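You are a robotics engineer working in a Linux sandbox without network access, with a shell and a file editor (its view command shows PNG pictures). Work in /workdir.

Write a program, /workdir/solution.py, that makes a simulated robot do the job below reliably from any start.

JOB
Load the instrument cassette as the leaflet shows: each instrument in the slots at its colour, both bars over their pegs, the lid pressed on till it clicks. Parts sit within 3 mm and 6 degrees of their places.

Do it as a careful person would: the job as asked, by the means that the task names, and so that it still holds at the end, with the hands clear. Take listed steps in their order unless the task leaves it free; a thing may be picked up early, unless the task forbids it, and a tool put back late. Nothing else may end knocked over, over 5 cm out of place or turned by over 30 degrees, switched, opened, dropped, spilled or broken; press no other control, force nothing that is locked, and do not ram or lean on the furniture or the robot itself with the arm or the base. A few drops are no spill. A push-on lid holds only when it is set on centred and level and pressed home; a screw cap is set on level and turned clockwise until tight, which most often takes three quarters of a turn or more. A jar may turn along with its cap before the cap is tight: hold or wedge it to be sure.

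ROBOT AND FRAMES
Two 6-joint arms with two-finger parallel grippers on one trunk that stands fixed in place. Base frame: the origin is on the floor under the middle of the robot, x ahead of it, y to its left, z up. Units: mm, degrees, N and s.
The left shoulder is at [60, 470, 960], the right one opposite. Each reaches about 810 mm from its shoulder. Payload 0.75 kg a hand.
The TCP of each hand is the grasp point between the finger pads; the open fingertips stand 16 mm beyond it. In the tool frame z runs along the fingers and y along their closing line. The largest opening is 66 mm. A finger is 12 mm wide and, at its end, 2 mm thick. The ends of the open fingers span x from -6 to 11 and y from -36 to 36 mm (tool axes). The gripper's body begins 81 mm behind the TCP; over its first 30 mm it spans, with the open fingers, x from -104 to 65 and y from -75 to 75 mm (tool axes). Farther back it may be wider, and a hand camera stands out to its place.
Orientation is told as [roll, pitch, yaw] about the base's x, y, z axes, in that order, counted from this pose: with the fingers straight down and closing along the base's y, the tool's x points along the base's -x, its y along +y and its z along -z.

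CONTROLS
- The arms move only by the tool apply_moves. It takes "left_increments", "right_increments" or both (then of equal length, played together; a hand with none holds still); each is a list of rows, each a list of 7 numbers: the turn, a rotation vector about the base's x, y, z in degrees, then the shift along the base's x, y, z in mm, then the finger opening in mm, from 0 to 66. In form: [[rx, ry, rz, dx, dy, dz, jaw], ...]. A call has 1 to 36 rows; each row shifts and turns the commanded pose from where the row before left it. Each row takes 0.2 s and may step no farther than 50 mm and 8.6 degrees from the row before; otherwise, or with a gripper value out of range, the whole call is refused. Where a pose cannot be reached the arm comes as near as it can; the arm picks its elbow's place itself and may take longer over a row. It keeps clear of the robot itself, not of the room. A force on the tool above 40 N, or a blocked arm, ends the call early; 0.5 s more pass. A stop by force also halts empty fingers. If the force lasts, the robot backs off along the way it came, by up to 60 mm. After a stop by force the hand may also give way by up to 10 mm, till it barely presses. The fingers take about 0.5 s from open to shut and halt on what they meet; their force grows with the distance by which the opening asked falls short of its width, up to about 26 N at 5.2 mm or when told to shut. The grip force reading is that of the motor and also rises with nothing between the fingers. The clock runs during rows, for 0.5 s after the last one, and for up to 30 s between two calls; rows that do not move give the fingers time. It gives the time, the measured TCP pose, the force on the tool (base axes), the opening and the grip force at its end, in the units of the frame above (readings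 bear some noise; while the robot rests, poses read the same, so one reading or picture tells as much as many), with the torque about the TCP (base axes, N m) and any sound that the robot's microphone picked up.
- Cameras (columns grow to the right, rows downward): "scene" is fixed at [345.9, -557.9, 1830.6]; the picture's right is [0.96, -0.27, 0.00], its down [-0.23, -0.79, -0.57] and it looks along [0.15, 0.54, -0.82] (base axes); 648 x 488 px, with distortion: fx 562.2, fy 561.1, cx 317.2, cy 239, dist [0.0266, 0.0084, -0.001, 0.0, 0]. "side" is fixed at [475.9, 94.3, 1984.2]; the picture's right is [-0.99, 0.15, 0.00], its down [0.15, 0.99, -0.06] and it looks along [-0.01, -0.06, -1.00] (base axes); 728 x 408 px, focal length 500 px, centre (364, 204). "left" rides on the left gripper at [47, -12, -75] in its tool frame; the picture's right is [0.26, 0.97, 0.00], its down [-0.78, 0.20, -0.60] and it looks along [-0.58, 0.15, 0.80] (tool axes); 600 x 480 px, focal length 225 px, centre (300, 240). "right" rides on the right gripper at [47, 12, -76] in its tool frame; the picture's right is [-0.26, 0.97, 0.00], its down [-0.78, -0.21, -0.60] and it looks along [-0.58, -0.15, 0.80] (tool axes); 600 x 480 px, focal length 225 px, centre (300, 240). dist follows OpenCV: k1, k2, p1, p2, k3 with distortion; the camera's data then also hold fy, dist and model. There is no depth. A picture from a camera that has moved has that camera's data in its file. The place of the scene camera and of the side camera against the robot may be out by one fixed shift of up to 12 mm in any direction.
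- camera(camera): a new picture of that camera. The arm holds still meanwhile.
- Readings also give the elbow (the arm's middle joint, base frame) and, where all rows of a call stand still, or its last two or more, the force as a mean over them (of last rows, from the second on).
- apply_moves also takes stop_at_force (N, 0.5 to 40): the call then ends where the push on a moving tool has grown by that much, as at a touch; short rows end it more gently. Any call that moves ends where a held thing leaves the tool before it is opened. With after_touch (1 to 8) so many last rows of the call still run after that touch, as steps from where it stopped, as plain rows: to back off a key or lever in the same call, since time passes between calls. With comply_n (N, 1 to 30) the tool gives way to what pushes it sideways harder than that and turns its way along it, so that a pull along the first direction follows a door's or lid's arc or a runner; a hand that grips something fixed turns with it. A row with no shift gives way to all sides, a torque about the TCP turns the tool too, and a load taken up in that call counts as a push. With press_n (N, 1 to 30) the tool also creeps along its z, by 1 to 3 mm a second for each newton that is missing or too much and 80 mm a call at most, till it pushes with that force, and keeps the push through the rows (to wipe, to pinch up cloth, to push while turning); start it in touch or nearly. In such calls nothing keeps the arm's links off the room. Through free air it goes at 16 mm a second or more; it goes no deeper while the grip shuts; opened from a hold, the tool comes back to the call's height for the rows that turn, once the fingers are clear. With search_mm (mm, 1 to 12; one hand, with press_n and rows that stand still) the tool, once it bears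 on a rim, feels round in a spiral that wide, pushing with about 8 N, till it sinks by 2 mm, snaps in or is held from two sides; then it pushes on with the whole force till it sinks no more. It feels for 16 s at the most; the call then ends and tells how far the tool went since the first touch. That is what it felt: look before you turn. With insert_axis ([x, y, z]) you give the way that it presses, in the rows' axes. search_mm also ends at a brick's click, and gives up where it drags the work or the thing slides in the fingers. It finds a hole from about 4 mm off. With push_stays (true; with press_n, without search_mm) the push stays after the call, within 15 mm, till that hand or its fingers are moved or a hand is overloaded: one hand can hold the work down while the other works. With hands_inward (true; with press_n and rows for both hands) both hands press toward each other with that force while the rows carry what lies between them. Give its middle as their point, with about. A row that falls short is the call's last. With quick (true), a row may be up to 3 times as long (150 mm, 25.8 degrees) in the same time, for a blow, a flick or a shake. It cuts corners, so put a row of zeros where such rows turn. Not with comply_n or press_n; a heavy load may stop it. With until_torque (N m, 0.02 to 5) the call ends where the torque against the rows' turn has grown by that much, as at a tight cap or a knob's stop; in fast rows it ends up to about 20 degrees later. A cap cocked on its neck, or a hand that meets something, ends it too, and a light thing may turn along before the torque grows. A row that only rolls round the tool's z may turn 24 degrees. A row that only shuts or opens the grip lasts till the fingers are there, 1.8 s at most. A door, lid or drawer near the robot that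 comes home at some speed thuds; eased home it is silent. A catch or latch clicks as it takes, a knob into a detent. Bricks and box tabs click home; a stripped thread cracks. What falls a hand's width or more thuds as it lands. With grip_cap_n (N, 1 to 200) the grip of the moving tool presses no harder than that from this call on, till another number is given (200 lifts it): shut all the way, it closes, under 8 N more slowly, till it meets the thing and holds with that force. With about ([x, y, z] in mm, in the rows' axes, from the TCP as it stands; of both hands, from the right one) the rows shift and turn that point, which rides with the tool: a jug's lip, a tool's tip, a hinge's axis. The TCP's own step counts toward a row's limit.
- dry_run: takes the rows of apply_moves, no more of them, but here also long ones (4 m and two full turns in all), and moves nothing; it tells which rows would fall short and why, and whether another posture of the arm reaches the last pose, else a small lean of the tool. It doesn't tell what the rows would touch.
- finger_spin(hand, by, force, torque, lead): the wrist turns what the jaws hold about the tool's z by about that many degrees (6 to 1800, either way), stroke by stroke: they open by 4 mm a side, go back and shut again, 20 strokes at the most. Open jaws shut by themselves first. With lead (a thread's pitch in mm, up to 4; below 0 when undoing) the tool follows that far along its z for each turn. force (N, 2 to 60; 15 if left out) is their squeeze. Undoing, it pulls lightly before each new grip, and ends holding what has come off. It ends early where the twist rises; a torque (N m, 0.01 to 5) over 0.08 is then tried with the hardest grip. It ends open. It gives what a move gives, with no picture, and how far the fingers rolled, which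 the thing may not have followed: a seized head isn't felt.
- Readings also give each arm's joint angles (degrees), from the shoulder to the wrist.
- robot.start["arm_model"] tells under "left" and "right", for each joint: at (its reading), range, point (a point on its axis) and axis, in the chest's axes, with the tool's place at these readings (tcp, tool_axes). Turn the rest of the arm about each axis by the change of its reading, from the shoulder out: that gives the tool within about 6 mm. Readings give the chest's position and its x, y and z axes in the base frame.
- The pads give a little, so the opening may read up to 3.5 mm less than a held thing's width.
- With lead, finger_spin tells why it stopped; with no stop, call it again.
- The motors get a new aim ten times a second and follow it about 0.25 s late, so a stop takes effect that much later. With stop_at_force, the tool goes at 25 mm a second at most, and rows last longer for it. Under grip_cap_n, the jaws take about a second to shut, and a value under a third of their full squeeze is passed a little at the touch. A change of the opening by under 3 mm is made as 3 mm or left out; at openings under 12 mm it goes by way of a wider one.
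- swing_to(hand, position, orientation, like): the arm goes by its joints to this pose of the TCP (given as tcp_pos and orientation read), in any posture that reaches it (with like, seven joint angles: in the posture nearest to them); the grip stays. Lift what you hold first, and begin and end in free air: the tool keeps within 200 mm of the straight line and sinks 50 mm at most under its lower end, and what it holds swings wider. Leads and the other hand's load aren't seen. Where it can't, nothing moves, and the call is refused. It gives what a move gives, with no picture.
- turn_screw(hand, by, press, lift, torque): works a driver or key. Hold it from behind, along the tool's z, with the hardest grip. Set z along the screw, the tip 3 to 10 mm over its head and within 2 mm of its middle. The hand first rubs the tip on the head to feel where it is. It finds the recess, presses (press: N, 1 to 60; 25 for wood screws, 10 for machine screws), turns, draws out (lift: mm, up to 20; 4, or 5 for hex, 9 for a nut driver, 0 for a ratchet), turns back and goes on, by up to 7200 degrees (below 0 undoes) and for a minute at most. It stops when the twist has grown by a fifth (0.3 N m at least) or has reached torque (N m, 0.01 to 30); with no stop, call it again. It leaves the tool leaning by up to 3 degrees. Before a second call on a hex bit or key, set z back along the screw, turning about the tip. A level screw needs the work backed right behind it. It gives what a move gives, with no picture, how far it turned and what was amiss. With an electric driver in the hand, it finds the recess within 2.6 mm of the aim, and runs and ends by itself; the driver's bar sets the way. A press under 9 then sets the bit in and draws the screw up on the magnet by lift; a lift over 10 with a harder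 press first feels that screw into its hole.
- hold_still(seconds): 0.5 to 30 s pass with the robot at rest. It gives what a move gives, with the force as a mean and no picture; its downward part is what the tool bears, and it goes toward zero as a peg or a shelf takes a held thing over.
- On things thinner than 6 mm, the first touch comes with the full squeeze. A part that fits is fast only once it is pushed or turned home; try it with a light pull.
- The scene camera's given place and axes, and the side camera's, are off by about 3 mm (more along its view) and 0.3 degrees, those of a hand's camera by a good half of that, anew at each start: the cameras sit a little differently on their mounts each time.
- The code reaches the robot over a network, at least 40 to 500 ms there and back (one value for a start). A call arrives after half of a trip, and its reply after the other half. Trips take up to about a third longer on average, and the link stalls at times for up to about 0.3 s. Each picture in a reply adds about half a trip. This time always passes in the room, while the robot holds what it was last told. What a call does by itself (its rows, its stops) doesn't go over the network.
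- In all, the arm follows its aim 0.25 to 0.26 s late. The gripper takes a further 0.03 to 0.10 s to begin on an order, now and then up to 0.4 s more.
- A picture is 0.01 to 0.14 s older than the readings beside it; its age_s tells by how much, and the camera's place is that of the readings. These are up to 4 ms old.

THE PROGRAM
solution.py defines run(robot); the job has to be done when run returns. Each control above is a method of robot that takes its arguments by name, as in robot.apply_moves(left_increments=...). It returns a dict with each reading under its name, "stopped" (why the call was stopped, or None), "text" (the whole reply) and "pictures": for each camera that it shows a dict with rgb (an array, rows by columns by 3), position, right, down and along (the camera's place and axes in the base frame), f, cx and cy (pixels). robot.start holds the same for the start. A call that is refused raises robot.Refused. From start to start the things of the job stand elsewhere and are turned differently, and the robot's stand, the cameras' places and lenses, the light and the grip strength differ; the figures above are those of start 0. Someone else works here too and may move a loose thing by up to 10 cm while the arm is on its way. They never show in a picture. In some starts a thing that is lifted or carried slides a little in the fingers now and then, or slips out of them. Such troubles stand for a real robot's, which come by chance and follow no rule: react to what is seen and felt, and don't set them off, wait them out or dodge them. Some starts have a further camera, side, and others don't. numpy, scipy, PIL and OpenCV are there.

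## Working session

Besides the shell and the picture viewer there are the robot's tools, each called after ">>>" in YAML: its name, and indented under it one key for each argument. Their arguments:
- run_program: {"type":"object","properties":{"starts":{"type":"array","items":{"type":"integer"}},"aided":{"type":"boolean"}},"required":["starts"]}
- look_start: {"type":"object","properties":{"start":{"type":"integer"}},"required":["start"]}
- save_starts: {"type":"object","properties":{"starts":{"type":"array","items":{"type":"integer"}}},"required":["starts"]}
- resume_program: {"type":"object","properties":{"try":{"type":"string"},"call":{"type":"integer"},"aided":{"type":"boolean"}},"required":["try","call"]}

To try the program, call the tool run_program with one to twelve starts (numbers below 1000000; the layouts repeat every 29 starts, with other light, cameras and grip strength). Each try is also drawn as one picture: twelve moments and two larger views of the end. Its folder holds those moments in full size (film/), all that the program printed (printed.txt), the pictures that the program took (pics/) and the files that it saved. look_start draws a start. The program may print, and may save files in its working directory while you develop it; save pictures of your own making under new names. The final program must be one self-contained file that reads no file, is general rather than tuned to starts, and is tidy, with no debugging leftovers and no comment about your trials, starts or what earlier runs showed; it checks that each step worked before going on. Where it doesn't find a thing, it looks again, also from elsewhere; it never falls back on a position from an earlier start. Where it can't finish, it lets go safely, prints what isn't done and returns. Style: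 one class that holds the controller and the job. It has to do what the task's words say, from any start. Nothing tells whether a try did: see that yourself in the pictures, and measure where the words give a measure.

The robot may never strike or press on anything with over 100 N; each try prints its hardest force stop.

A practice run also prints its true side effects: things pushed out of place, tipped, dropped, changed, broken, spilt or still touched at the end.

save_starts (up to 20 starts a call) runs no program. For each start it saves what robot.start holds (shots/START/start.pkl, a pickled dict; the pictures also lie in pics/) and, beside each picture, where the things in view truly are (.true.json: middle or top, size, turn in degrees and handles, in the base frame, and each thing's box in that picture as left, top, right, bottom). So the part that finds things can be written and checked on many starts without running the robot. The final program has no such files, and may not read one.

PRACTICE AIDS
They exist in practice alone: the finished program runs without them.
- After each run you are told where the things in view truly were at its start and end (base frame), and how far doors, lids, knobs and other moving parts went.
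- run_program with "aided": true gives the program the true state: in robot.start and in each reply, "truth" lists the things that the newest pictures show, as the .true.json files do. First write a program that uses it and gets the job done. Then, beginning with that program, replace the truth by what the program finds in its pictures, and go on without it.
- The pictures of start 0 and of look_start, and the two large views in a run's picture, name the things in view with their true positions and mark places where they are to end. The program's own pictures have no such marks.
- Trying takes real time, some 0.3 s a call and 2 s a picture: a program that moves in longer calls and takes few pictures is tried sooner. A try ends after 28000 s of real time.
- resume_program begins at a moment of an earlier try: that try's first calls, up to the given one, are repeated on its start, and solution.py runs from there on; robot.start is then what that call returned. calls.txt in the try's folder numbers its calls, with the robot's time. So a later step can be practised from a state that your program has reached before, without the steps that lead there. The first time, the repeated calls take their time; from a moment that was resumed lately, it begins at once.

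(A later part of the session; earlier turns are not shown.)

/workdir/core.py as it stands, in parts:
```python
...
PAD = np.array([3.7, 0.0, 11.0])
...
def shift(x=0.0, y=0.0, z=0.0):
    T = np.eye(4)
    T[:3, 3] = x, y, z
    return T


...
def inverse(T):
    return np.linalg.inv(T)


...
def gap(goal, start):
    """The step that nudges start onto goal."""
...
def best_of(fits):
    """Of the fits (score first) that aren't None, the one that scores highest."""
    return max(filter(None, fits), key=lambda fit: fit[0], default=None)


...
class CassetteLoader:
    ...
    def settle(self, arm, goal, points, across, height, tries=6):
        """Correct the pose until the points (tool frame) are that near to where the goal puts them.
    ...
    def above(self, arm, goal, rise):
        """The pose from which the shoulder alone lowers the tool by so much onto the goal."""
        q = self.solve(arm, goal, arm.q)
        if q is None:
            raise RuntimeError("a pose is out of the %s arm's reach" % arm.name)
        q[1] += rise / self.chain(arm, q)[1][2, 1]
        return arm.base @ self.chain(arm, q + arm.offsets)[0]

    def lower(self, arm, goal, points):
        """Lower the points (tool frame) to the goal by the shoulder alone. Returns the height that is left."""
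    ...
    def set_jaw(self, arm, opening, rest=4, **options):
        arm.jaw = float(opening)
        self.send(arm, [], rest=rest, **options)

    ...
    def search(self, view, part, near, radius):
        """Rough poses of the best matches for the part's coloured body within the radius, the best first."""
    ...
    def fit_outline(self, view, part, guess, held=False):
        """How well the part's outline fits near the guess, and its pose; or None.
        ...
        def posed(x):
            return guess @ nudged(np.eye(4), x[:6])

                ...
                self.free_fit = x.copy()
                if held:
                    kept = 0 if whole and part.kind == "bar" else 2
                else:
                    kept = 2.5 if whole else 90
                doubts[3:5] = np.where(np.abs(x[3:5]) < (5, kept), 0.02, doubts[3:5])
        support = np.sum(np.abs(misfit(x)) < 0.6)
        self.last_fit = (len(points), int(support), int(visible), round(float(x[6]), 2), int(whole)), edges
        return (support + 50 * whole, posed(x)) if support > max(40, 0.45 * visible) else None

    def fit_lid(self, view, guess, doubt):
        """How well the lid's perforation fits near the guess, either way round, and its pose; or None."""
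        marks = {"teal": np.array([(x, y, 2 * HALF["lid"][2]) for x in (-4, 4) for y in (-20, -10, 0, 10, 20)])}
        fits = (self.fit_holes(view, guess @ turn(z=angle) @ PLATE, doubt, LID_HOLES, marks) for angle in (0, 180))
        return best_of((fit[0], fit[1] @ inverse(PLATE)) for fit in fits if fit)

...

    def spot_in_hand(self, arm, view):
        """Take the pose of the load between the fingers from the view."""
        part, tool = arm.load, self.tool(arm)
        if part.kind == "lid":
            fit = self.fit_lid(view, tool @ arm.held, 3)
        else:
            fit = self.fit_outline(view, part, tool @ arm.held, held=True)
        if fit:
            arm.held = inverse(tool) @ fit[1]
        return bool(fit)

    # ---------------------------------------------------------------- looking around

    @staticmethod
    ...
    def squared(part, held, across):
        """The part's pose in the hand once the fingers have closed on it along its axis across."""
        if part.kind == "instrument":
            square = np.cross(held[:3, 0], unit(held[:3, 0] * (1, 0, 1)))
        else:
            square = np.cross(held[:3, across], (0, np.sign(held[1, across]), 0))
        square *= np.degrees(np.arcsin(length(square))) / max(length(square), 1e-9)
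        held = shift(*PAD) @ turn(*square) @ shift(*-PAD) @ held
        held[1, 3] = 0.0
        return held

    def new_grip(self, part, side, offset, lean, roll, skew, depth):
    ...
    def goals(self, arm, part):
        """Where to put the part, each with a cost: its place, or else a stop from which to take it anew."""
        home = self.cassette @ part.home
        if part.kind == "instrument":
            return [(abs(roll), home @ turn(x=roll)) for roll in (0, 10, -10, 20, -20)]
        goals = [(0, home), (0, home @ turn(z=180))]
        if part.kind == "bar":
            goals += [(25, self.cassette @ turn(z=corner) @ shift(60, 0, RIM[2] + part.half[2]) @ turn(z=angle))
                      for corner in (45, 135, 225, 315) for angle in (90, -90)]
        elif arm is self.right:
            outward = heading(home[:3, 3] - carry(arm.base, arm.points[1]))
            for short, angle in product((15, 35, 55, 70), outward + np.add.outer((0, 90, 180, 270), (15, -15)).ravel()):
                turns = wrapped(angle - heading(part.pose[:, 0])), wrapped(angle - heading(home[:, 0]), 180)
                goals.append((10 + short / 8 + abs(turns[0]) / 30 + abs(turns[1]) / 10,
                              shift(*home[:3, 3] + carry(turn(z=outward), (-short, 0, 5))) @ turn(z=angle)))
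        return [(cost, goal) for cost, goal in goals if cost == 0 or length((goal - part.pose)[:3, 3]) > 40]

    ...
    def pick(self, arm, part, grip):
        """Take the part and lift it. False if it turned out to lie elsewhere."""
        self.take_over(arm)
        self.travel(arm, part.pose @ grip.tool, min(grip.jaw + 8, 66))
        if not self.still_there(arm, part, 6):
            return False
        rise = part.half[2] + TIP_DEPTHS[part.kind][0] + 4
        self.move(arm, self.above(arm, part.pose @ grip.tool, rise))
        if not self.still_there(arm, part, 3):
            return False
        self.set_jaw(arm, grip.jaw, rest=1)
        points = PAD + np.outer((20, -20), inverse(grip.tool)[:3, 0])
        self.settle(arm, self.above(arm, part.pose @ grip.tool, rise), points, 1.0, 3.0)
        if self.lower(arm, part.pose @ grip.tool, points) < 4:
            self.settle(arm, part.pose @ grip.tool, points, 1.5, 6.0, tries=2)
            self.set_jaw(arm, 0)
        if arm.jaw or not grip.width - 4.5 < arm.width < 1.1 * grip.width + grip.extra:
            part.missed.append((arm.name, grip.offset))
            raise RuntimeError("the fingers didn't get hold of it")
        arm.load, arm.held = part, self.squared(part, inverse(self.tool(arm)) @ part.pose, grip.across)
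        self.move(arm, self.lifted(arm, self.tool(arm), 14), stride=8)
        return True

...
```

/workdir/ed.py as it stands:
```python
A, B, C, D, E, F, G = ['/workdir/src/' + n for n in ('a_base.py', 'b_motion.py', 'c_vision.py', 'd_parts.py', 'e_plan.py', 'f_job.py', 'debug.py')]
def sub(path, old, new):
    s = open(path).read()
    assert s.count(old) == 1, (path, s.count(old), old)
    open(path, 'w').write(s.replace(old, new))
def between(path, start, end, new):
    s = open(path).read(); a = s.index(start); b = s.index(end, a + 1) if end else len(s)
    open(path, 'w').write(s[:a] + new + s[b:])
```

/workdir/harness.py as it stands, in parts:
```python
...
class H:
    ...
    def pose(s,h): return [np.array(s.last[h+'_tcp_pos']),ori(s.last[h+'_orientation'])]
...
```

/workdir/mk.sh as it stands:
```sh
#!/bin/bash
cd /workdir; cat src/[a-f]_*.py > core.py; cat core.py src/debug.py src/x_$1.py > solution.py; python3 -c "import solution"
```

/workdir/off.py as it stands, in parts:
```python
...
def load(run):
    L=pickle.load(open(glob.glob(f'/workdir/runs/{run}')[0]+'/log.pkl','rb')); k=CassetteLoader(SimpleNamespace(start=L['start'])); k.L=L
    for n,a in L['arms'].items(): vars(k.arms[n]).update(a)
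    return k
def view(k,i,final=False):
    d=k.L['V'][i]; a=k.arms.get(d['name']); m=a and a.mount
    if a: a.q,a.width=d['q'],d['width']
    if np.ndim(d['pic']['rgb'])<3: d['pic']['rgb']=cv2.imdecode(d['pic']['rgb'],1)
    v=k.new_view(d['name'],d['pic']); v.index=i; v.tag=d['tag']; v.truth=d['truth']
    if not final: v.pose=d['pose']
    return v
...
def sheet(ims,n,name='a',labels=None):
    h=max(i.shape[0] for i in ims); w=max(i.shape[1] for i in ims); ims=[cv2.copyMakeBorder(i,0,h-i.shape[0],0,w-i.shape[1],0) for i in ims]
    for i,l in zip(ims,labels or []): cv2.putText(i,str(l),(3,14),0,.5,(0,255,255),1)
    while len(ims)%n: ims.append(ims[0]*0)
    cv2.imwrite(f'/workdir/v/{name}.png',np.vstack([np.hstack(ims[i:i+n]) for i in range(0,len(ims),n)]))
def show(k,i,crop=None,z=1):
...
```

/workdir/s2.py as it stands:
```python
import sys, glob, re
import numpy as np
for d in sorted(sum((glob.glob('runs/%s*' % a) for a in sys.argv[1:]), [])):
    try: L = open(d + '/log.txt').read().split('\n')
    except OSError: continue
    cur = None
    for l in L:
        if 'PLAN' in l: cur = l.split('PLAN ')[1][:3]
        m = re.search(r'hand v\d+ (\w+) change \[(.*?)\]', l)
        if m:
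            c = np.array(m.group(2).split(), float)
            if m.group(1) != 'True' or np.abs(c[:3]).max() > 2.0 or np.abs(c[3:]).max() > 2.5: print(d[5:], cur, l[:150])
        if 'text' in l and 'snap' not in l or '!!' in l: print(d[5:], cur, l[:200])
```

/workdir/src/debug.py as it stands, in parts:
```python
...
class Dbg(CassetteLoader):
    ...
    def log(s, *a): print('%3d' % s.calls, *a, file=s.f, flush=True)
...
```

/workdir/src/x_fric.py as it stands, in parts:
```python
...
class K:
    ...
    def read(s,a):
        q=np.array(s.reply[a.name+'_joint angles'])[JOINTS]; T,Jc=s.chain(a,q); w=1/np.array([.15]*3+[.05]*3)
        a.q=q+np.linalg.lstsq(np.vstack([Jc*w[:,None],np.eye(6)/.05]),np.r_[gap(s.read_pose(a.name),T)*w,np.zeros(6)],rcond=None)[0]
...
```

View /workdir/v/a.png

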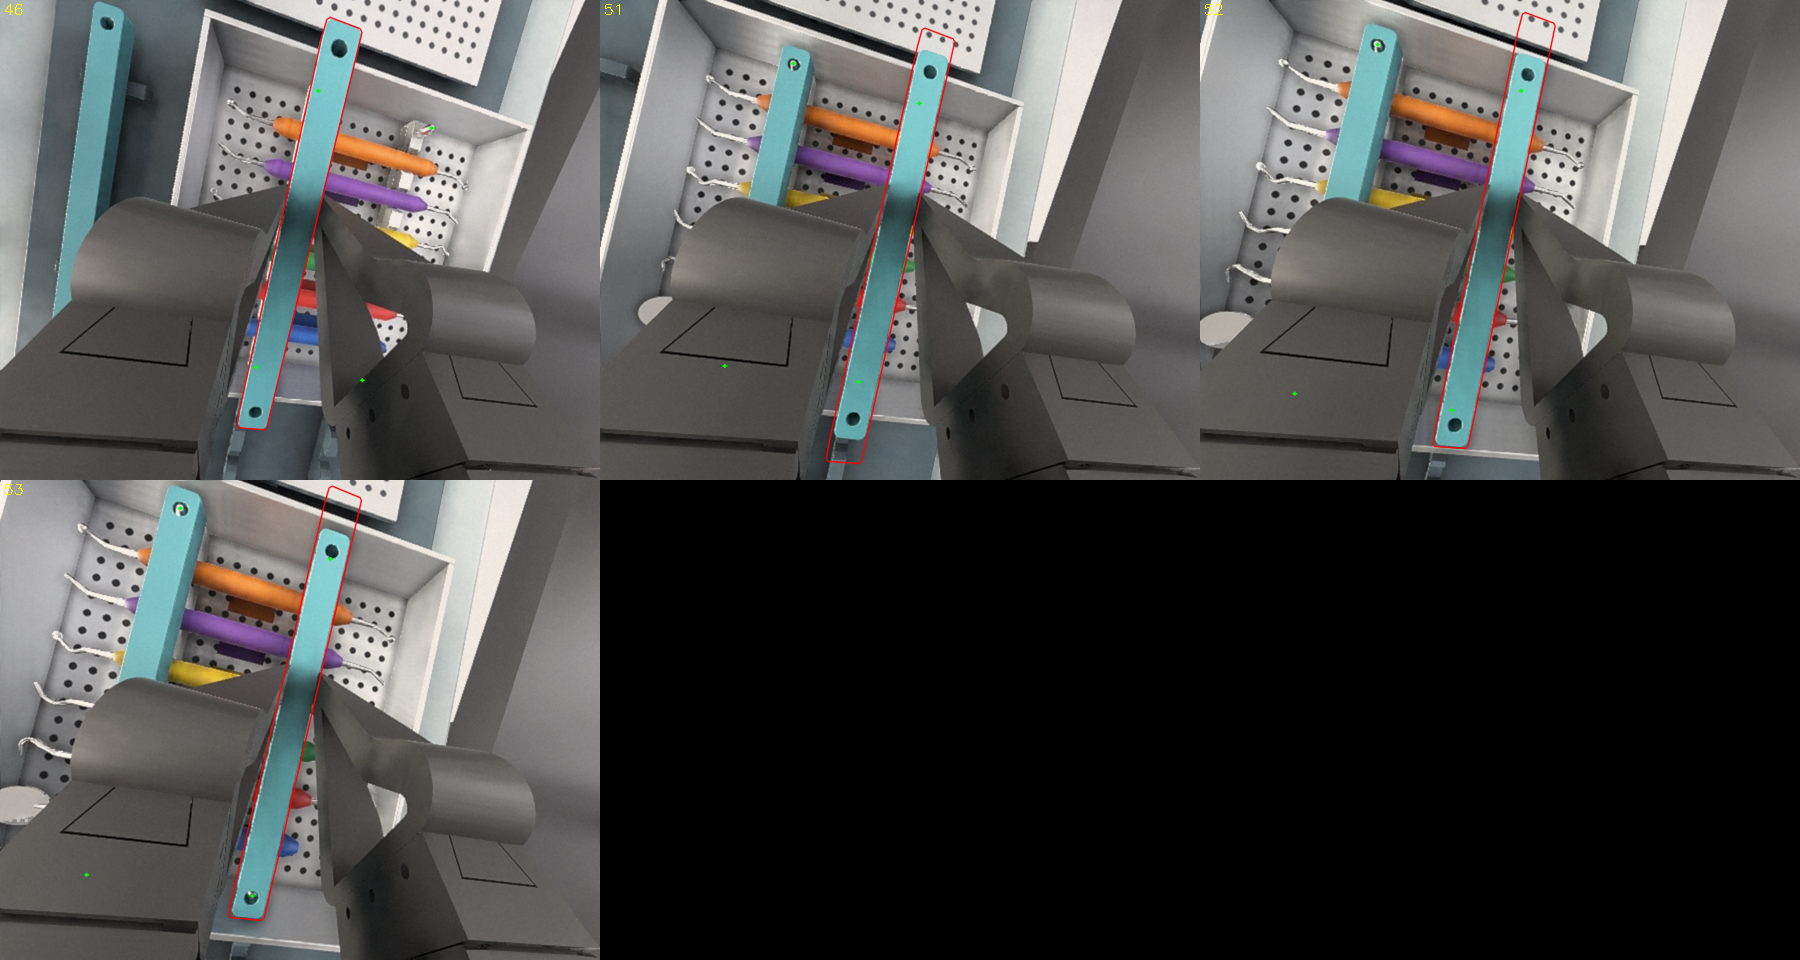

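```bash
cd /workdir && grep -H " hand v" runs/02[349]_start*/log.txt | python3 -c "
import sys,re
import collections
n=0
for l in sys.stdin:
    m=re.search(r'\(\((\d+), (\d+), (\d+), (-?[\d.]+), (\d)\)',l)
    if not m:
        if 'False' in l: print(l[:200].strip())
        continue
    n+=1
    a,b,c,x,w=map(float,m.groups())
    ch=[float(t) for t in re.search(r'change \[(.*?)\]',l).group(1).split()]
    if abs(x)>0.9 or b<0.75*c or max(map(abs,ch))>3.5: print(l[5:230].strip())
print(n)
"
```

```text
023_start75/log.txt:241    hand v52 True change [ 6.15  1.38  0.    0.   -0.    1.03] at [-33.5  -5.9  52.4   0.1  -0.  -88.8] w 13.3 ((167, 156, 171, 1.61, 0), array([ 6.19,  1.38,  0.  ,  2.18, -0.73]))
023_start75/log.txt:244    hand v53 True change [-0.02 -0.3   0.    0.   -0.   -0.08] at [-33.4   0.4  38.9   1.4   0.2 -90.4] w 13.3 ((161, 154, 172, 1.53, 0), array([ 0.11, -0.33,  0.  ,  2.03, -1.22]))
023_start81/log.txt:248    hand v52 True change [-0.63  2.86 -0.    0.   -0.    2.  ] at [ 45.   45.   54.6   0.2   0.5 -42.8] w 13.3 ((129, 117, 168, 0.1, 0), array([-0.65,  2.87, -0.  ,  0.16, -0.32]))
023_start81/log.txt:251    hand v53 True change [-0.   -0.09  0.    0.   -0.   -0.04] at [ 42.9  42.8  53.5   0.7   1.5 -44.9] w 13.3 ((129, 119, 169, 0.06, 0), array([-0.01, -0.09,  0.  ,  0.07, -1.38]))
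023_start88/log.txt:211    hand v46 True change [-0.05  0.06 -2.32  0.   -3.81  0.19] at [ 33.5   1.2  54.9   0.3   3.7 -89.7] w 12.8 ((210, 184, 218, -0.08, 1), array([-0.08,  0.06, -2.32,  0.22, -3.81]))
023_start91/log.txt: 48    hand v15 True change [-0.21 -0.27  0.32  0.   -0.   -0.11] at [-0.7 12.1 56.2 -0.2  0.3  0.1] w 9.6 ((232, 179, 240, -0.31, 1), array([-0.4 , -0.27,  0.35,  0.03, -0.37]))
024_start123/log.txt:106    hand v25 True change [ 0.29  0.48 -0.69 -0.   -0.    0.1 ] at [-1.  62.5 57.1  0.2 -0.1 -0.2] w 9.5 ((197, 149, 203, -0.14, 1), array([-0.05,  0.44, -0.86, -0.09, -0.56]))
024_start127/log.txt:225    hand v49 True change [ 0.44 -0.62 -2.21  0.   -3.97 -0.3 ] at [ 36.2  -1.   56.4   0.5   4.6 -90.3] w 12.8 ((261, 231, 264, 0.06, 1), array([ 0.39, -0.63, -2.21,  0.42, -4.01]))
024_start131/log.txt:111    hand v26 True change [-0.46 -0.05  0.   -0.    0.    0.02] at [-0.7 62.  54.6  0.2  0.   0. ] w 9.6 ((181, 132, 188, -0.26, 0), array([-0.4 , -0.05,  0.  , -0.04,  0.13]))
024_start131/log.txt:159    hand v36 True change [-0.18  0.02  0.68 -0.    0.   -0.09] at [  0.4 -37.3  59.5   0.1  -0.2   0.1] w 9.6 ((183, 140, 188, -0.37, 1), array([-0.26,  0.08,  1.09, -0.05,  0.24]))
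024_start132/log.txt: 57    hand v16 True change [-0.51 -0.37 -0.48 -0.   -0.   -0.07] at [ 1.2 12.5 24.9 -0.5  1.  -0.3] w 9.4 ((235, 169, 240, -0.37, 1), array([-0.73, -0.35, -0.36, -0.01, -0.48]))
024_start135/log.txt: 58    hand v16 True change [-0.03  0.07  0.32 -0.   -0.   -0.03] at [ 1.4 13.5 26.7 -1.3  0.8 -0.2] w 9.4 ((241, 174, 241, -0.38, 1), array([-0.34,  0.07,  0.31, -0.08, -0.58]))
024_start135/log.txt:102    hand v25 True change [ 0.06 -0.46 -0.27  0.   -0.   -0.06] at [ 1.7 61.5 57.3  0.1  0.1  0.4] w 9.6 ((237, 177, 243, -0.21, 1), array([-0.46, -0.47, -0.45,  0.23, -0.86]))
029_start148/log.txt:289    hand v57 True change [ 1.77  0.15  0.    0.   -2.82  0.33] at [-34.9   1.6  50.9   0.3   2.8 -88.8] w 12.8 ((170, 153, 175, 1.14, 0), array([ 1.72,  0.16,  0.  ,  1.5 , -3.34]))
029_start148/log.txt:292    hand v58 True change [-0.13 -0.13  0.    0.   -0.   -0.22] at [-34.   -1.   36.9   1.4   0.2 -90.2] w 12.8 ((173, 160, 177, 1.16, 0), array([-0.17, -0.1 ,  0.  ,  1.53, -1.98]))
029_start148/log.txt:308    hand v59 True change [-0.02 -0.68  0.    0.   -0.   -0.46] at [-32.7  -1.6  37.1   1.5   0.8 -90.3] w 12.8 ((173, 167, 176, 0.96, 0), array([-0.11, -0.68,  0.  ,  1.27, -1.92]))
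029_start148/log.txt:316    hand v60 True change [-0.14  0.08  0.    0.   -0.    0.01] at [-29.8   1.   41.    2.3   0.7 -89.8] w 12.8 ((171, 160, 175, 0.95, 0), array([-0.29,  0.08,  0.  ,  1.24, -1.5 ]))
029_start152/log.txt:294    hand v58 True change [-4.9   0.86 -0.01 -0.   -4.23  0.2 ] at [-33.3   4.4  55.2   0.3   4.  -89.7] w 12.9 ((212, 200, 261, -1.55, 0), array([-5.39,  0.85, -0.01, -1.86, -4.61]))
029_start152/log.txt:297    hand v59 True change [-1.67 -0.03 -0.01 -0.    0.    0.09] at [-32.6  -0.2  45.9   1.2   1.4 -90. ] w 12.9 ((224, 215, 262, -1.51, 0), array([-1.16, -0.02, -0.  , -2.04,  0.6 ]))
029_start162/log.txt:239    hand v53 True change [-0.37 -0.1   0.    0.   -0.   -0.03] at [-33.8   0.1  38.1   1.6   0.6 -90.3] w 13.0 ((145, 141, 147, 0.95, 0), array([-0.39, -0.1 ,  0.  ,  1.36, -0.45]))
029_start171/log.txt:245    hand v49 True change [-0.92 -0.09 -0.91  0.   -4.64  0.39] at [ 35.2   0.6  35.    1.1   5.4 -89.5] w 13.0 ((257, 237, 261, -0.03, 1), array([-0.94, -0.1 , -0.93,  0.2 , -4.65]))
029_start172/log.txt:237    hand v51 True change [ 0.09  1.47 -0.01 -0.   -0.   -0.53] at [-31.8   1.8  58.1   0.4   0.5 -90.2] w 13.0 ((184, 177, 251, -1.71, 0), array([-0.04,  1.48, -0.  , -2.84, -0.14]))
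029_start172/log.txt:240    hand v52 True change [ 6.17 -0.13 -0.01 -0.   -0.    0.83] at [-33.9  -7.1  42.5   0.6   1.3 -89.3] w 13.0 ((206, 178, 254, -1.4, 0), array([ 7.41, -0.2 , -0.01, -2.23,  0.86]))
029_start172/log.txt:255    hand v53 True change [ 3.24  0.11 -0.01 -0.   -0.   -1.44] at [-32.5  -8.   36.3   1.4   1.3 -90. ] w 13.0 ((205, 195, 250, -1.55, 0), array([ 2.44,  0.14, -0.  , -2.07, -0.68]))
029_start173/log.txt:232    hand v51 True change [ 3.25 -0.51  0.01  0.    0.   -0.14] at [-34.4  -0.2  58.3   0.8   0.3 -89.5] w 12.9 ((226, 207, 225, 1.25, 0), array([ 3.75, -0.54,  0.01,  1.9 ,  0.24]))
535
```

```bash
cd /workdir && cat > u8.py <<'E'
from off import *
ims=[];L=[]
for a in sys.argv[1:]:
    r,i=a.split(':'); k=load(r)
    for j in i.split(','): ims.append(show(k,int(j),crop=(100,0,500,480))); L.append(r[-8:]+':'+j)
sheet(ims,4,labels=L)
E
python3 u8.py 023_start75:52 023_start81:52 029_start148:57 029_start152:58 029_start162:53 029_start173:51 024_start131:26 024_start132:16
```

```text
Traceback (most recent call last):
  File "/workdir/u8.py", line 4, in <module>
    r,i=a.split(':'); k=load(r)
                        ~~~~^^^
  File "/workdir/off.py", line 5, in load
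    L=pickle.load(open(glob.glob(f'/workdir/runs/{run}')[0]+'/log.pkl','rb')); k=CassetteLoader(SimpleNamespace(start=L['start'])); k.L=L
                  ~~~~^^^^^^^^^^^^^^^^^^^^^^^^^^^^^^^^^^^^^^^^^^^^^^^^^^^^^^
FileNotFoundError: [Errno 2] No such file or directory: '/workdir/runs/023_start75/log.pkl'
```

View /workdir/v/a.png

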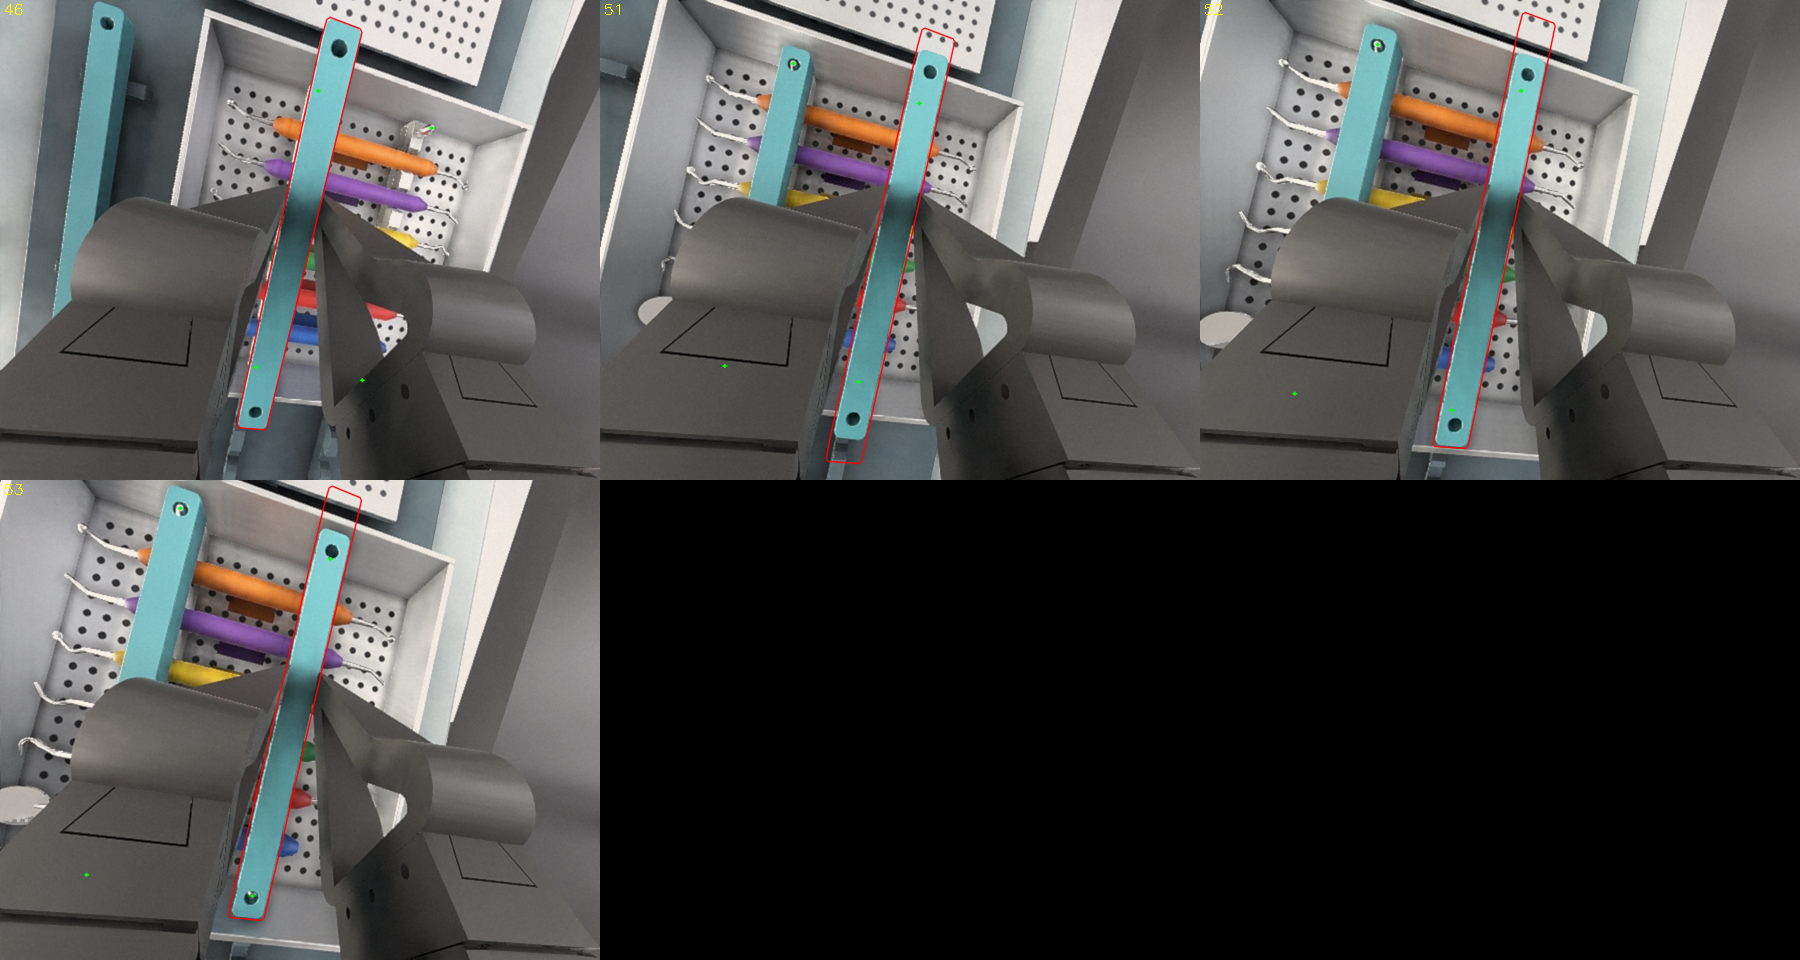

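```bash
cd /workdir && ls runs/*/log.pkl | cut -d/ -f2 | tr '\n' ' '; python3 u8.py 029_start148:57 029_start152:58 029_start162:53 029_start173:51
```

```text
004_start2 005_start2 011_start17 011_start2 011_start24 012_start2 013_start2 019_start5 021_start46 021_start52 022_start66 024_start116 024_start118 024_start119 024_start123 024_start125 024_start126 024_start127 024_start130 024_start131 024_start132 024_start134 024_start135 027_start136 027_start137 027_start138 029_start148 029_start152 029_start158 029_start162 029_start165 029_start166 029_start167 029_start168 029_start170 029_start171 029_start172 029_start173 
```

View /workdir/v/a.png

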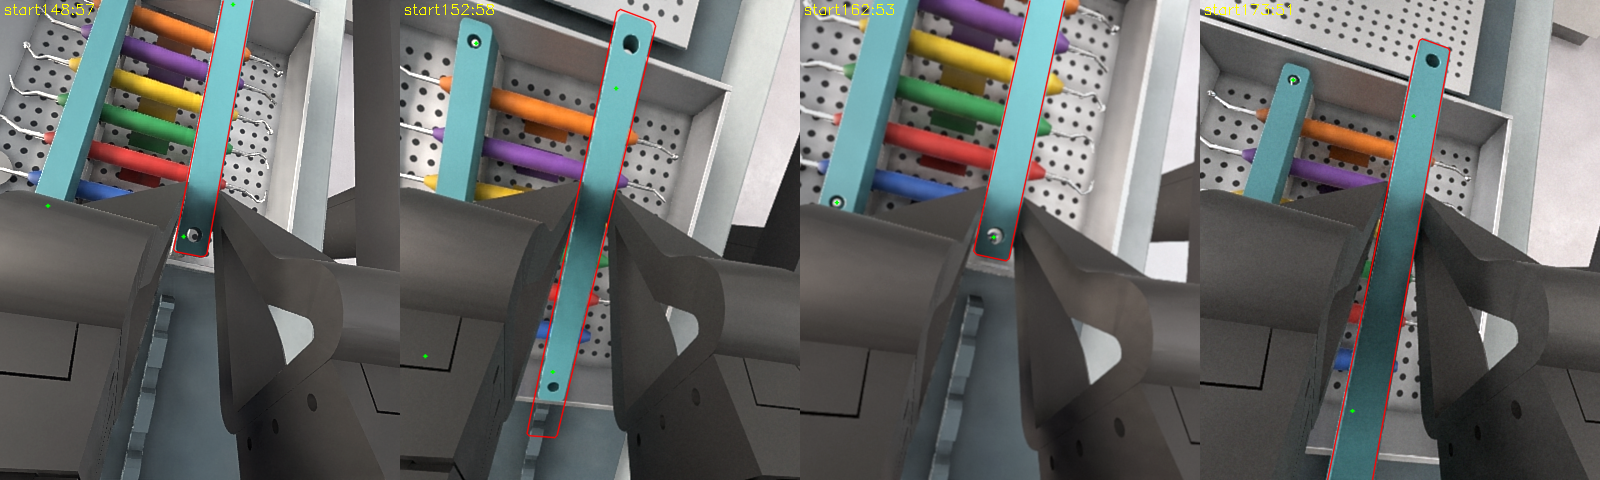

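```bash
cd /workdir && cat > u9.py <<'E'
from off import *
for a in sys.argv[1:]:
    r,I=a.split(':'); k=load(r); P={p.name:p for p in k.parts}
    for i in map(int,I.split(',')):
        d=k.L['V'][i]; v=view(k,i); p=P[d['load']]; arm=k.arms[d['name']]
        j=i
        while k.L['V'][j-1]['load']==d['load']: j-=1
        tool=v.pose@inverse(d['mount']); g=tool@k.L['V'][j]['held']
        print(r,i)
        for dz in (0,-4,-8,4):
            f=k.fit_outline(v,p,g@shift(0,0,dz),held=True)
            if f: print('  ',dz,f[0],gap(inverse(g)@f[1],np.eye(4)),k.last_fit[0])
E
python3 u9.py 029_start148:57 029_start152:58 029_start162:53 029_start173:51,52 029_start172:51,52,46
```

```text
029_start148 57
   0 155 [ 1.69  0.14  0.    0.   -2.82  0.35] (169, 155, 173, 1.16, 0)
   -4 148 [ 2.29 -0.38 -4.    0.   -2.2   0.26] (168, 148, 184, 1.63, 0)
   -8 92 [ 2.05 -0.04 -8.    0.    1.09  0.53] (146, 92, 196, 0.84, 0)
   4 151 [ 1.05  0.66  4.    0.   -3.06  0.4 ] (163, 151, 165, 0.62, 0)
029_start152 58
   0 196 [-4.9   0.91 -0.01 -0.   -4.21  0.2 ] (208, 196, 257, -1.53, 0)
   -4 273 [-1.7   0.33 -5.71 -0.   -5.38  0.33] (236, 223, 261, -0.62, 1)
   -8 295 [  1.19  -0.15 -10.55   0.    -6.23   0.41] (255, 245, 259, 0.13, 1)
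   4 127 [-2.57  1.89  4.   -0.    0.85 -0.75] (182, 127, 257, -0.8, 0)
029_start162 53
   0 139 [ 0.73 -1.24  0.    0.   -0.   -0.87] (143, 139, 149, 0.84, 0)
   -4 146 [ 0.86 -1.78 -4.    0.   -0.   -0.86] (149, 146, 157, 1.47, 0)
   -8 145 [ 0.98 -2.33 -7.99  0.   -0.   -0.85] (149, 145, 166, 2.04, 0)
   4 133 [ 0.59 -0.7   4.    0.   -0.   -0.87] (139, 133, 140, 0.13, 0)
029_start173 51
   0 207 [ 3.35 -0.6   0.01  0.    0.   -0.15] (226, 207, 225, 1.27, 0)
   -4 251 [-0.57 -0.57  0.1   0.    0.   -0.13] (215, 201, 236, 1.25, 1)
   4 202 [-0.97 -0.02  4.    0.    0.   -0.15] (223, 202, 221, 0.42, 0)
029_start173 52
   0 196 [ 3.15 -0.52  0.01  0.    0.   -0.15] (224, 196, 225, 1.2, 0)
   -4 174 [-0.23 -1.14 -3.99  0.    0.   -0.1 ] (214, 174, 236, 1.88, 0)
   -8 227 [ 0.26 -0.94 -2.78  0.    0.64 -0.23] (199, 177, 244, 1.68, 1)
   4 194 [-1.15  0.08  4.    0.    0.   -0.16] (221, 194, 222, 0.37, 0)
029_start172 51
   0 171 [ 0.08  1.45 -0.01 -0.   -0.   -0.52] (178, 171, 252, -1.73, 0)
   -4 289 [ 0.68  0.19 -9.93 -0.   -0.11 -0.51] (253, 239, 257, -0.19, 1)
   -8 290 [  0.7    0.18 -10.02  -0.    -0.09  -0.51] (253, 240, 257, -0.17, 1)
029_start172 52
   0 176 [ 6.25  1.36 -0.01 -0.   -0.    0.3 ] (203, 176, 256, -1.41, 0)
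   -4 295 [ 0.16  0.07 -9.26 -0.    1.56  0.02] (257, 245, 259, -0.14, 1)
   -8 294 [ 0.18  0.06 -9.34 -0.    1.58  0.02] (258, 244, 259, -0.11, 1)
029_start172 46
   0 288 [ 1.18  0.39 -0.88 -0.   -1.55  0.03] (260, 238, 260, -0.14, 1)
   -4 286 [ 1.47  0.37 -1.02 -0.   -1.35 -0.01] (260, 236, 261, -0.1, 1)
   -8 279 [-3.21 -0.28 -5.88  0.   -1.25 -0.03] (247, 229, 262, 0.6, 1)
   4 274 [-0.6   0.77  1.87 -0.   -1.3   0.  ] (247, 224, 260, -0.61, 1)
```

```bash
cd /workdir && cat > s8.py <<'E'
import glob,re,sys,numpy as np
np.set_printoptions(linewidth=200,precision=1,suppress=True)
R={}
for f in sorted(sum((glob.glob(f'runs/{r}_start*/log.txt') for r in sys.argv[1:]),[])):
    L=open(f).read().split('\n'); name=None
    for i,l in enumerate(L):
        if 'PLAN' in l: name=l.split()[2]
        if ' jaw 0 ' in l:
            j=i
            while j>i-3 and ' lower ' not in L[j]: j-=1
            if ' lower ' not in L[j]: continue
            e=np.array(re.search(r'\[(.*?)\]',L[j]).group(1).split(),float).reshape(2,3).mean(0)
            m=re.search(r'-> \[(.*?)\]',L[i-1]); e2=np.array(m.group(1).split(),float).reshape(2,3).mean(0) if m else e
            kind='bar' if name in('first','second') else 'lid' if name=='lid' else 'ins'
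            if kind=='ins': e=e[[1,0,2]]; e2=e2[[1,0,2]]
            R.setdefault(kind,[]).append(np.append(e,e2))
for k,v in R.items():
    v=np.array(v); print(k,len(v),'across/along/height before, after'); print(np.percentile(np.column_stack([np.abs(v[:,:2]),v[:,2],np.abs(v[:,3:5]),v[:,5]]),[0,5,50,80,90,95,100],axis=0))
E
python3 s8.py 023 024 029
```

```text
ins 185 across/along/height before, after
[[ 0.   0.  -4.   0.   0.  -5.5]
 [ 0.2  0.1 -2.9  0.1  0.  -3.7]
 [ 0.9  0.8 -0.8  0.6  0.5 -0.9]
 [ 1.7  1.5  0.3  0.9  0.9  0.3]
 [ 2.2  1.9  0.6  1.2  1.2  0.8]
 [ 2.4  2.2  0.8  1.5  1.2  0.9]
 [ 3.4  3.2  1.4  2.7  1.5  1.7]]
bar 67 across/along/height before, after
[[ 0.2  0.  -6.2  0.1  0.  -5.8]
 [ 0.2  0.1 -4.5  0.1  0.1 -4.6]
 [ 1.1  1.  -0.9  0.8  0.5 -1. ]
 [ 2.3  1.6  0.3  1.1  0.9  0.3]
 [ 2.8  1.8  0.7  1.3  1.1  1.3]
 [ 4.   2.4  0.8  1.6  1.3  1.9]
 [ 5.5  4.1  2.3  3.8  2.2  4.1]]
lid 38 across/along/height before, after
[[ 0.   0.  -3.6  0.   0.  -4.3]
 [ 0.1  0.1 -3.1  0.1  0.  -4. ]
 [ 1.   0.6 -1.   0.7  0.4 -1.1]
 [ 1.8  1.4  0.1  1.   0.7  0.1]
 [ 2.3  1.6  0.5  1.2  1.   0.5]
 [ 2.6  1.9  0.7  1.6  1.1  0.9]
 [ 4.9  2.2  0.8  2.1  1.5  1.8]]
```

```bash
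cd /workdir && python3 s2.py 029 2>&1 | cut -c1-200 | head -50; awk '/PLAN first/{f=1} /PLAN lid/{f=0} f' runs/029_start171/log.txt | grep -v "floor\|settle" | cut -c1-200 | head -60
```

```text
029_start148 sec 289    hand v57 True change [ 1.77  0.15  0.    0.   -2.82  0.33] at [-34.9   1.6  50.9   0.3   2.8 -88.8] w 12.8 ((170, 153, 175, 1.14, 0), array([ 1
029_start152 sec 294    hand v58 True change [-4.9   0.86 -0.01 -0.   -4.23  0.2 ] at [-33.3   4.4  55.2   0.3   4.  -89.7] w 12.9 ((212, 200, 261, -1.55, 0), array([-
029_start152 lid 396    hand v71 True change [-0.05 -0.35 -5.15 -0.14 -0.09  0.03] at [ -0.9  -0.2  65.2  -0.3  -0.3 -89.7] w 15.6 (31, 135, 152, 8, 9)
029_start171 fir 245    hand v49 True change [-0.92 -0.09 -0.91  0.   -4.64  0.39] at [ 35.2   0.6  35.    1.1   5.4 -89.5] w 13.0 ((257, 237, 261, -0.03, 1), array([-
029_start171 sec 325    !! 325 stopped in row 7 (right hand): the held thing left the tool; the commanded pose is now the measured one | ['stopped in row 7 (right hand): the held thing left the tool; 
029_start172 sec 240    hand v52 True change [ 6.17 -0.13 -0.01 -0.   -0.    0.83] at [-33.9  -7.1  42.5   0.6   1.3 -89.3] w 13.0 ((206, 178, 254, -1.4, 0), array([ 7
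029_start172 sec 255    hand v53 True change [ 3.24  0.11 -0.01 -0.   -0.   -1.44] at [-32.5  -8.   36.3   1.4   1.3 -90. ] w 13.0 ((205, 195, 250, -1.55, 0), array([ 
029_start173 sec 232    hand v51 True change [ 3.25 -0.51  0.01  0.    0.   -0.14] at [-34.4  -0.2  58.3   0.8   0.3 -89.5] w 12.9 ((226, 207, 225, 1.25, 0), array([ 3
206 PLAN first bar left z [ 0.63  0.26 -0.74] y [ 0.14 -0.96 -0.22] off 20.0 jaw 29.2 goal [ 34.    0.   23.5   0.    0.  -90. ] 0.1
211    spot v45 first bar [145.2 192.6   8.8  -0.   -0.  -90. ] ((300, 292, 300, 0.28, 1), array([-0.98,  0.04]))
213    spot v46 first bar [145.4 192.7   9.   -0.    0.  -90. ] ((300, 284, 300, 0.04, 1), array([-0.35, -0.03]))
220    lower -3.5 2 [-0.4  1.3 -3.6 -0.4  1.3 -3.3] F [-5.6, 0.8, -0.4]
221    jaw 0 13.0 28.1
225    hand v47 True change [-0.41 -0.21  0.77  0.    0.09  0.  ] at [ 35.2   3.1  59.1   0.3   0.  -89.8] w 13.0 ((243, 205, 248, 0.19, 1), array([-0.25, -0.17,  1.06,  0.13,  0.4 ]))
228    hand v48 True change [ 0.85  0.16  0.91  0.    0.46 -0.07] at [ 34.2  -1.7  35.9   0.6  -0.2 -90.2] w 13.0 ((243, 232, 248, 0.2, 1), array([0.87, 0.16, 0.93, 0.25, 0.47]))
243    lower 3.3 3 [ 2.2 -0.8  2.3  1.  -0.8  4.4] F [-5.2, 5.7, 5.7]
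245    hand v49 True change [-0.92 -0.09 -0.91  0.   -4.64  0.39] at [ 35.2   0.6  35.    1.1   5.4 -89.5] w 13.0 ((257, 237, 261, -0.03, 1), array([-0.94, -0.1 , -0.93,  0.2 , -4.65]))
259    lower 6.3 2 [ 0.3 -0.7  8.   1.1 -0.7  4.6] F [-5.3, 7.8, 7.5]
261    hand v50 True change [-0.95  0.33  0.88 -0.    1.36 -0.73] at [ 34.    2.   38.1   1.4  -1.  -90.9] w 13.0 ((259, 243, 263, -0.03, 1), array([-0.93,  0.32,  0.86, -0.17,  1.36]))
274    lower 7.8 1 [-0.2  0.1  6.5 -0.7  0.   9.2] F [-0.9, 2.6, 1.4]
276    hand v51 True change [ 0.43  0.09  0.4  -0.   -0.81 -0.12] at [ 34.   -1.2  35.3   0.7   1.3 -89.9] w 13.0 ((260, 242, 262, -0.15, 1), array([ 0.49,  0.1 ,  0.4 , -0.33, -0.78]))
290    lower 7.8 2 [ 2.4 -1.7 11.3  3.8 -1.8  4.3] F [-2.6, 5.6, 11.5]
292    hand v52 True change [-0.16 -0.18 -0.15  0.    1.7   0.13] at [ 34.9   0.5  33.7   1.2  -1.4 -90.2] w 13.0 ((247, 239, 258, -0.03, 1), array([ 0.06, -0.19, -0.27,  0.13,  1.79]))
301    lower 1.8 3 [ 0.9 -1.  -0.7 -0.3 -1.1  4.2] F [-4.9, 5.1, 3.3]
302    jaw 20.0 19.8 0.0
308    spot v53 first bar [ 33.9  -2.1  24.4   0.   -2.5 -89.3] ((300, 225, 300, -0.4, 1), array([0.22, 3.09]))
308 ok fir 2.1 0.9 c206 p9
308 PLAN second bar right z [-0.71  0.07 -0.7 ] y [0.   0.99 0.1 ] off 38.0 jaw 26.9 goal [-34.    0.   23.5   0.    0.  -90. ] 0.3
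314    spot v54 second bar [145.1  -6.8   8.2  -0.    0.  -89.9] ((300, 297, 300, 0.16, 1), array([-0.07, -0.39]))
316    spot v55 second bar [145.2  -6.8   8.6  -0.   -0.  -90. ] ((284, 277, 284, 0.06, 1), array([-0.01,  0.06]))
320    lower -2.2 1 [ 2.7  0.5 -2.2  2.8  0.5 -2.2] F [-1.7, -0.8, 0.1]
323    jaw 0 13.0 28.2
325    !! 325 stopped in row 7 (right hand): the held thing left the tool; the commanded pose is now the measured one | ['stopped in row 7 (right hand): the held thing left the tool; the commanded pos
327    jaw 7.0 6.0 0.0
335    spot v56 second bar [143.4  -9.3  10.3   0.    0.  -90. ] ((260, 250, 300, -1.42, 0), array([ 0.64, -0.79]))
335 PLAN second bar right z [-0.7   0.1  -0.71] y [ 0.14  0.99 -0.  ] off 25.0 jaw 27.2 goal [-34.    0.   23.5   0.    0.  -90. ] 0.3
341    spot v57 second bar [143.   -9.3   8.   -0.    0.  -90. ] ((300, 298, 300, 0.16, 1), array([-0.  , -0.34]))
343    spot v58 second bar [143.2  -9.7   8.3   0.    0.  -90. ] ((300, 291, 300, 0.07, 1), array([ 0.26, -0.03]))
346    lower -3.2 1 [-2.1 -1.3 -3.  -2.1 -1.3 -3.5] F [-3.9, -1.7, 0.1]
349    jaw 0 13.0 27.7
353    hand v59 True change [ 0.31 -0.03  1.4   0.   -0.05 -0.95] at [-32.2   1.1  54.    0.   -0.  -90.9] w 13.0 ((244, 217, 248, 0.53, 1), array([ 0.54, -0.16,  0.62,  0.83, -0.15]))
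356    hand v60 True change [-0.43  0.17  0.65  0.    0.    0.11] at [-34.7  -0.2  38.1   0.8  -0.9 -89.8] w 13.0 ((239, 225, 242, 0.3, 1), array([-0.21,  0.06, -0.01,  0.6 ,  0.03]))
368    lower -2.5 1 [ 0.3 -0.4 -3.1 -0.1 -0.4 -2. ] F [-2.2, -3.3, 0.4]
369    jaw 20.0 20.0 0.1
372    spot v61 second bar [-33.9  -0.2  23.2   0.    0.  -89.7] ((300, 298, 300, 0.23, 1), array([ 0.13, -0.25]))
372 ok sec 0.3 -0.3 c308 p8
380    spot v62 first bar [ 34.1  -0.3  22.8  -0.   -0.  -90.4] ((300, 285, 300, 0.39, 1), array([-0.12,  0.47]))
380    spot v62 second bar [-33.5  -0.5  23.4  -0.    0.  -89.6] ((288, 286, 300, -0.06, 1), array([-0.19, -0.94]))
```

```bash
cd /workdir && cp -r src src_v2 && python3 - <<'E'
from ed import *
sub(D,"return (support + 50 * whole, posed(x)) if","return (support + 50 * whole - 70 * x[6] ** 2, posed(x)) if")
between(D,"    def spot_in_hand",None,'''    def spot_in_hand(self, arm, view):
        """Take the pose of the load from the view; it may have slid down between the fingers."""
        def fit_at(rise):
            guess = tool @ arm.held @ shift(z=rise)
            fit = self.fit_lid(view, guess, 3) if part.kind == "lid" else self.fit_outline(view, part, guess, True)
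            return fit and (fit[0] + 25 * (rise == 0), fit[1])

        part, tool = arm.load, self.tool(arm)
        best = best_of(map(fit_at, (0, -8) if part.kind == "lid" else (0, -4, -8, 3)))
        if best:
            arm.held = inverse(tool) @ best[1]
        return bool(best)
''')
sub(F,'''        held[1, 3] = 0.0
        return held
''','''        if part.kind == "bar":
            held = held @ shift(z=part.half[1] * np.sin(np.radians(abs(square @ held[:3, 0]))))
        held[1, 3] = 0.0
        return held
''')
between(F,"        points = PAD + np.outer((20, -20)","        if arm.jaw or not",'''        goal, points = part.pose @ grip.tool, PAD + np.outer((20, -20), inverse(grip.tool)[:3, 0])
        for _ in range(3):
            self.settle(arm, self.above(arm, goal, rise), points, 1.0, 3.0)
            if self.lower(arm, goal, points) < 4:
                self.settle(arm, goal, points, 1.5, 6.0, tries=2)
                if self.lower(arm, goal, points) < 2.5 and self.settle(arm, goal, points, 2.8, 9.0, tries=0):
                    self.set_jaw(arm, 0)
                    break
''')
E
./mk.sh job
cat > u10.py <<'E'
from off import *
import time
n=0;t=time.time()
for r in sorted(sum((glob.glob(f'runs/{a}') for a in sys.argv[1:]),[])):
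    r=r[5:]; k=load(r); P={p.name:p for p in k.parts}
    for i,d in enumerate(k.L['V']):
        if not d['load'] or not d['fits'] or d['fits'][0][0]!=d['load']: continue
        v=view(k,i); arm=k.arms[d['name']]; arm.load=P[d['load']]; arm.held=d['held']; tool=v.pose@inverse(k.L['V'][min(i+1,len(k.L['V'])-1)]['mount'] if k.L['V'][min(i+1,len(k.L['V'])-1)]['name']==d['name'] else d['mount'])
        k.tool=lambda a:tool
        ok=k.spot_in_hand(arm,v); del k.tool; n+=1
        old=d['fits'][0][1]
        e=gap(inverse(old)@tool@arm.held,np.eye(4)) if old is not None else None
        if e is None or not ok or np.abs(e).max()>0.3: print(r,i,d['load'],ok,e,flush=True)
print(n,time.time()-t)
E
python3 u10.py '029*' '024*' 2>&1 | cut -c1-200 | head -60
```

```text
024_start116 53 first bar True [-0.58 -0.03  0.09 -0.   -0.44  0.1 ]
024_start118 51 second bar True [-0.46 -0.04 -0.04  0.   -0.35  0.09]
024_start118 52 second bar True [-0.9  -0.06 -0.04 -0.   -0.7   0.16]
024_start119 47 first bar True [-0.3   0.01  0.11 -0.   -0.14  0.03]
024_start119 48 first bar True [-0.53 -0.01  0.12 -0.   -0.31  0.08]
024_start125 15 green instrument True [-0.44 -0.12 -0.73  0.   -0.    0.01]
024_start131 21 red instrument True [ 0.7  -0.12 -0.9   0.   -0.   -0.05]
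024_start131 31 orange instrument True [ 0.81 -0.17 -1.16  0.   -0.   -0.03]
024_start131 36 purple instrument True [ 2.1  -0.5  -3.23  0.   -0.   -0.  ]
024_start131 37 purple instrument True [ 1.82 -0.45 -2.82  0.   -0.    0.04]
024_start132 59 first bar True [ 1.86 -0.18 -1.36 -0.    0.29 -0.04]
024_start132 63 second bar True [ 1.18 -0.57 -3.44  0.    0.   -0.03]
024_start132 64 second bar True [ 1.34 -0.54 -3.13 -0.    0.48 -0.12]
024_start135 31 orange instrument True [-0.24 -0.06 -0.46 -0.   -0.   -0.  ]
029_start148 57 second bar True [-0.31  0.4   3.02  0.   -0.18  0.05]
029_start148 58 second bar True [-0.36  0.4   3.    0.   -1.87  0.31]
029_start148 59 second bar True [-0.34  0.37  3.    0.01 -1.85  0.28]
029_start148 60 second bar True [-0.32  0.38  3.   -0.   -0.   -0.  ]
029_start152 52 second bar True [-1.12 -0.31 -2.51  0.   -0.61  0.09]
029_start152 58 second bar True [  5.34  -1.08 -11.01   0.    -2.01   0.2 ]
029_start152 59 second bar True [ 5.73 -0.96 -9.92  0.   -0.73  0.06]
029_start158 52 second bar True [-0.46  0.41  3.   -0.    0.    0.01]
029_start158 53 second bar True [-0.45  0.4   3.   -0.    0.   -0.01]
029_start162 52 second bar True [-0.1   0.41  3.   -0.   -0.   -0.01]
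029_start162 53 second bar True [-0.11  0.41  3.   -0.   -0.    0.  ]
029_start172 51 second bar True [ 0.37 -1.25 -9.93  0.   -0.14  0.01]
029_start172 52 second bar True [-5.99 -1.26 -9.28  0.01  1.61 -0.29]
029_start172 53 second bar True [-8.13 -1.21 -9.83  0.    0.04  0.  ]
029_start173 51 second bar True [-3.25  0.43  3.   -0.    0.   -0.  ]
487 74.01925754547119
```

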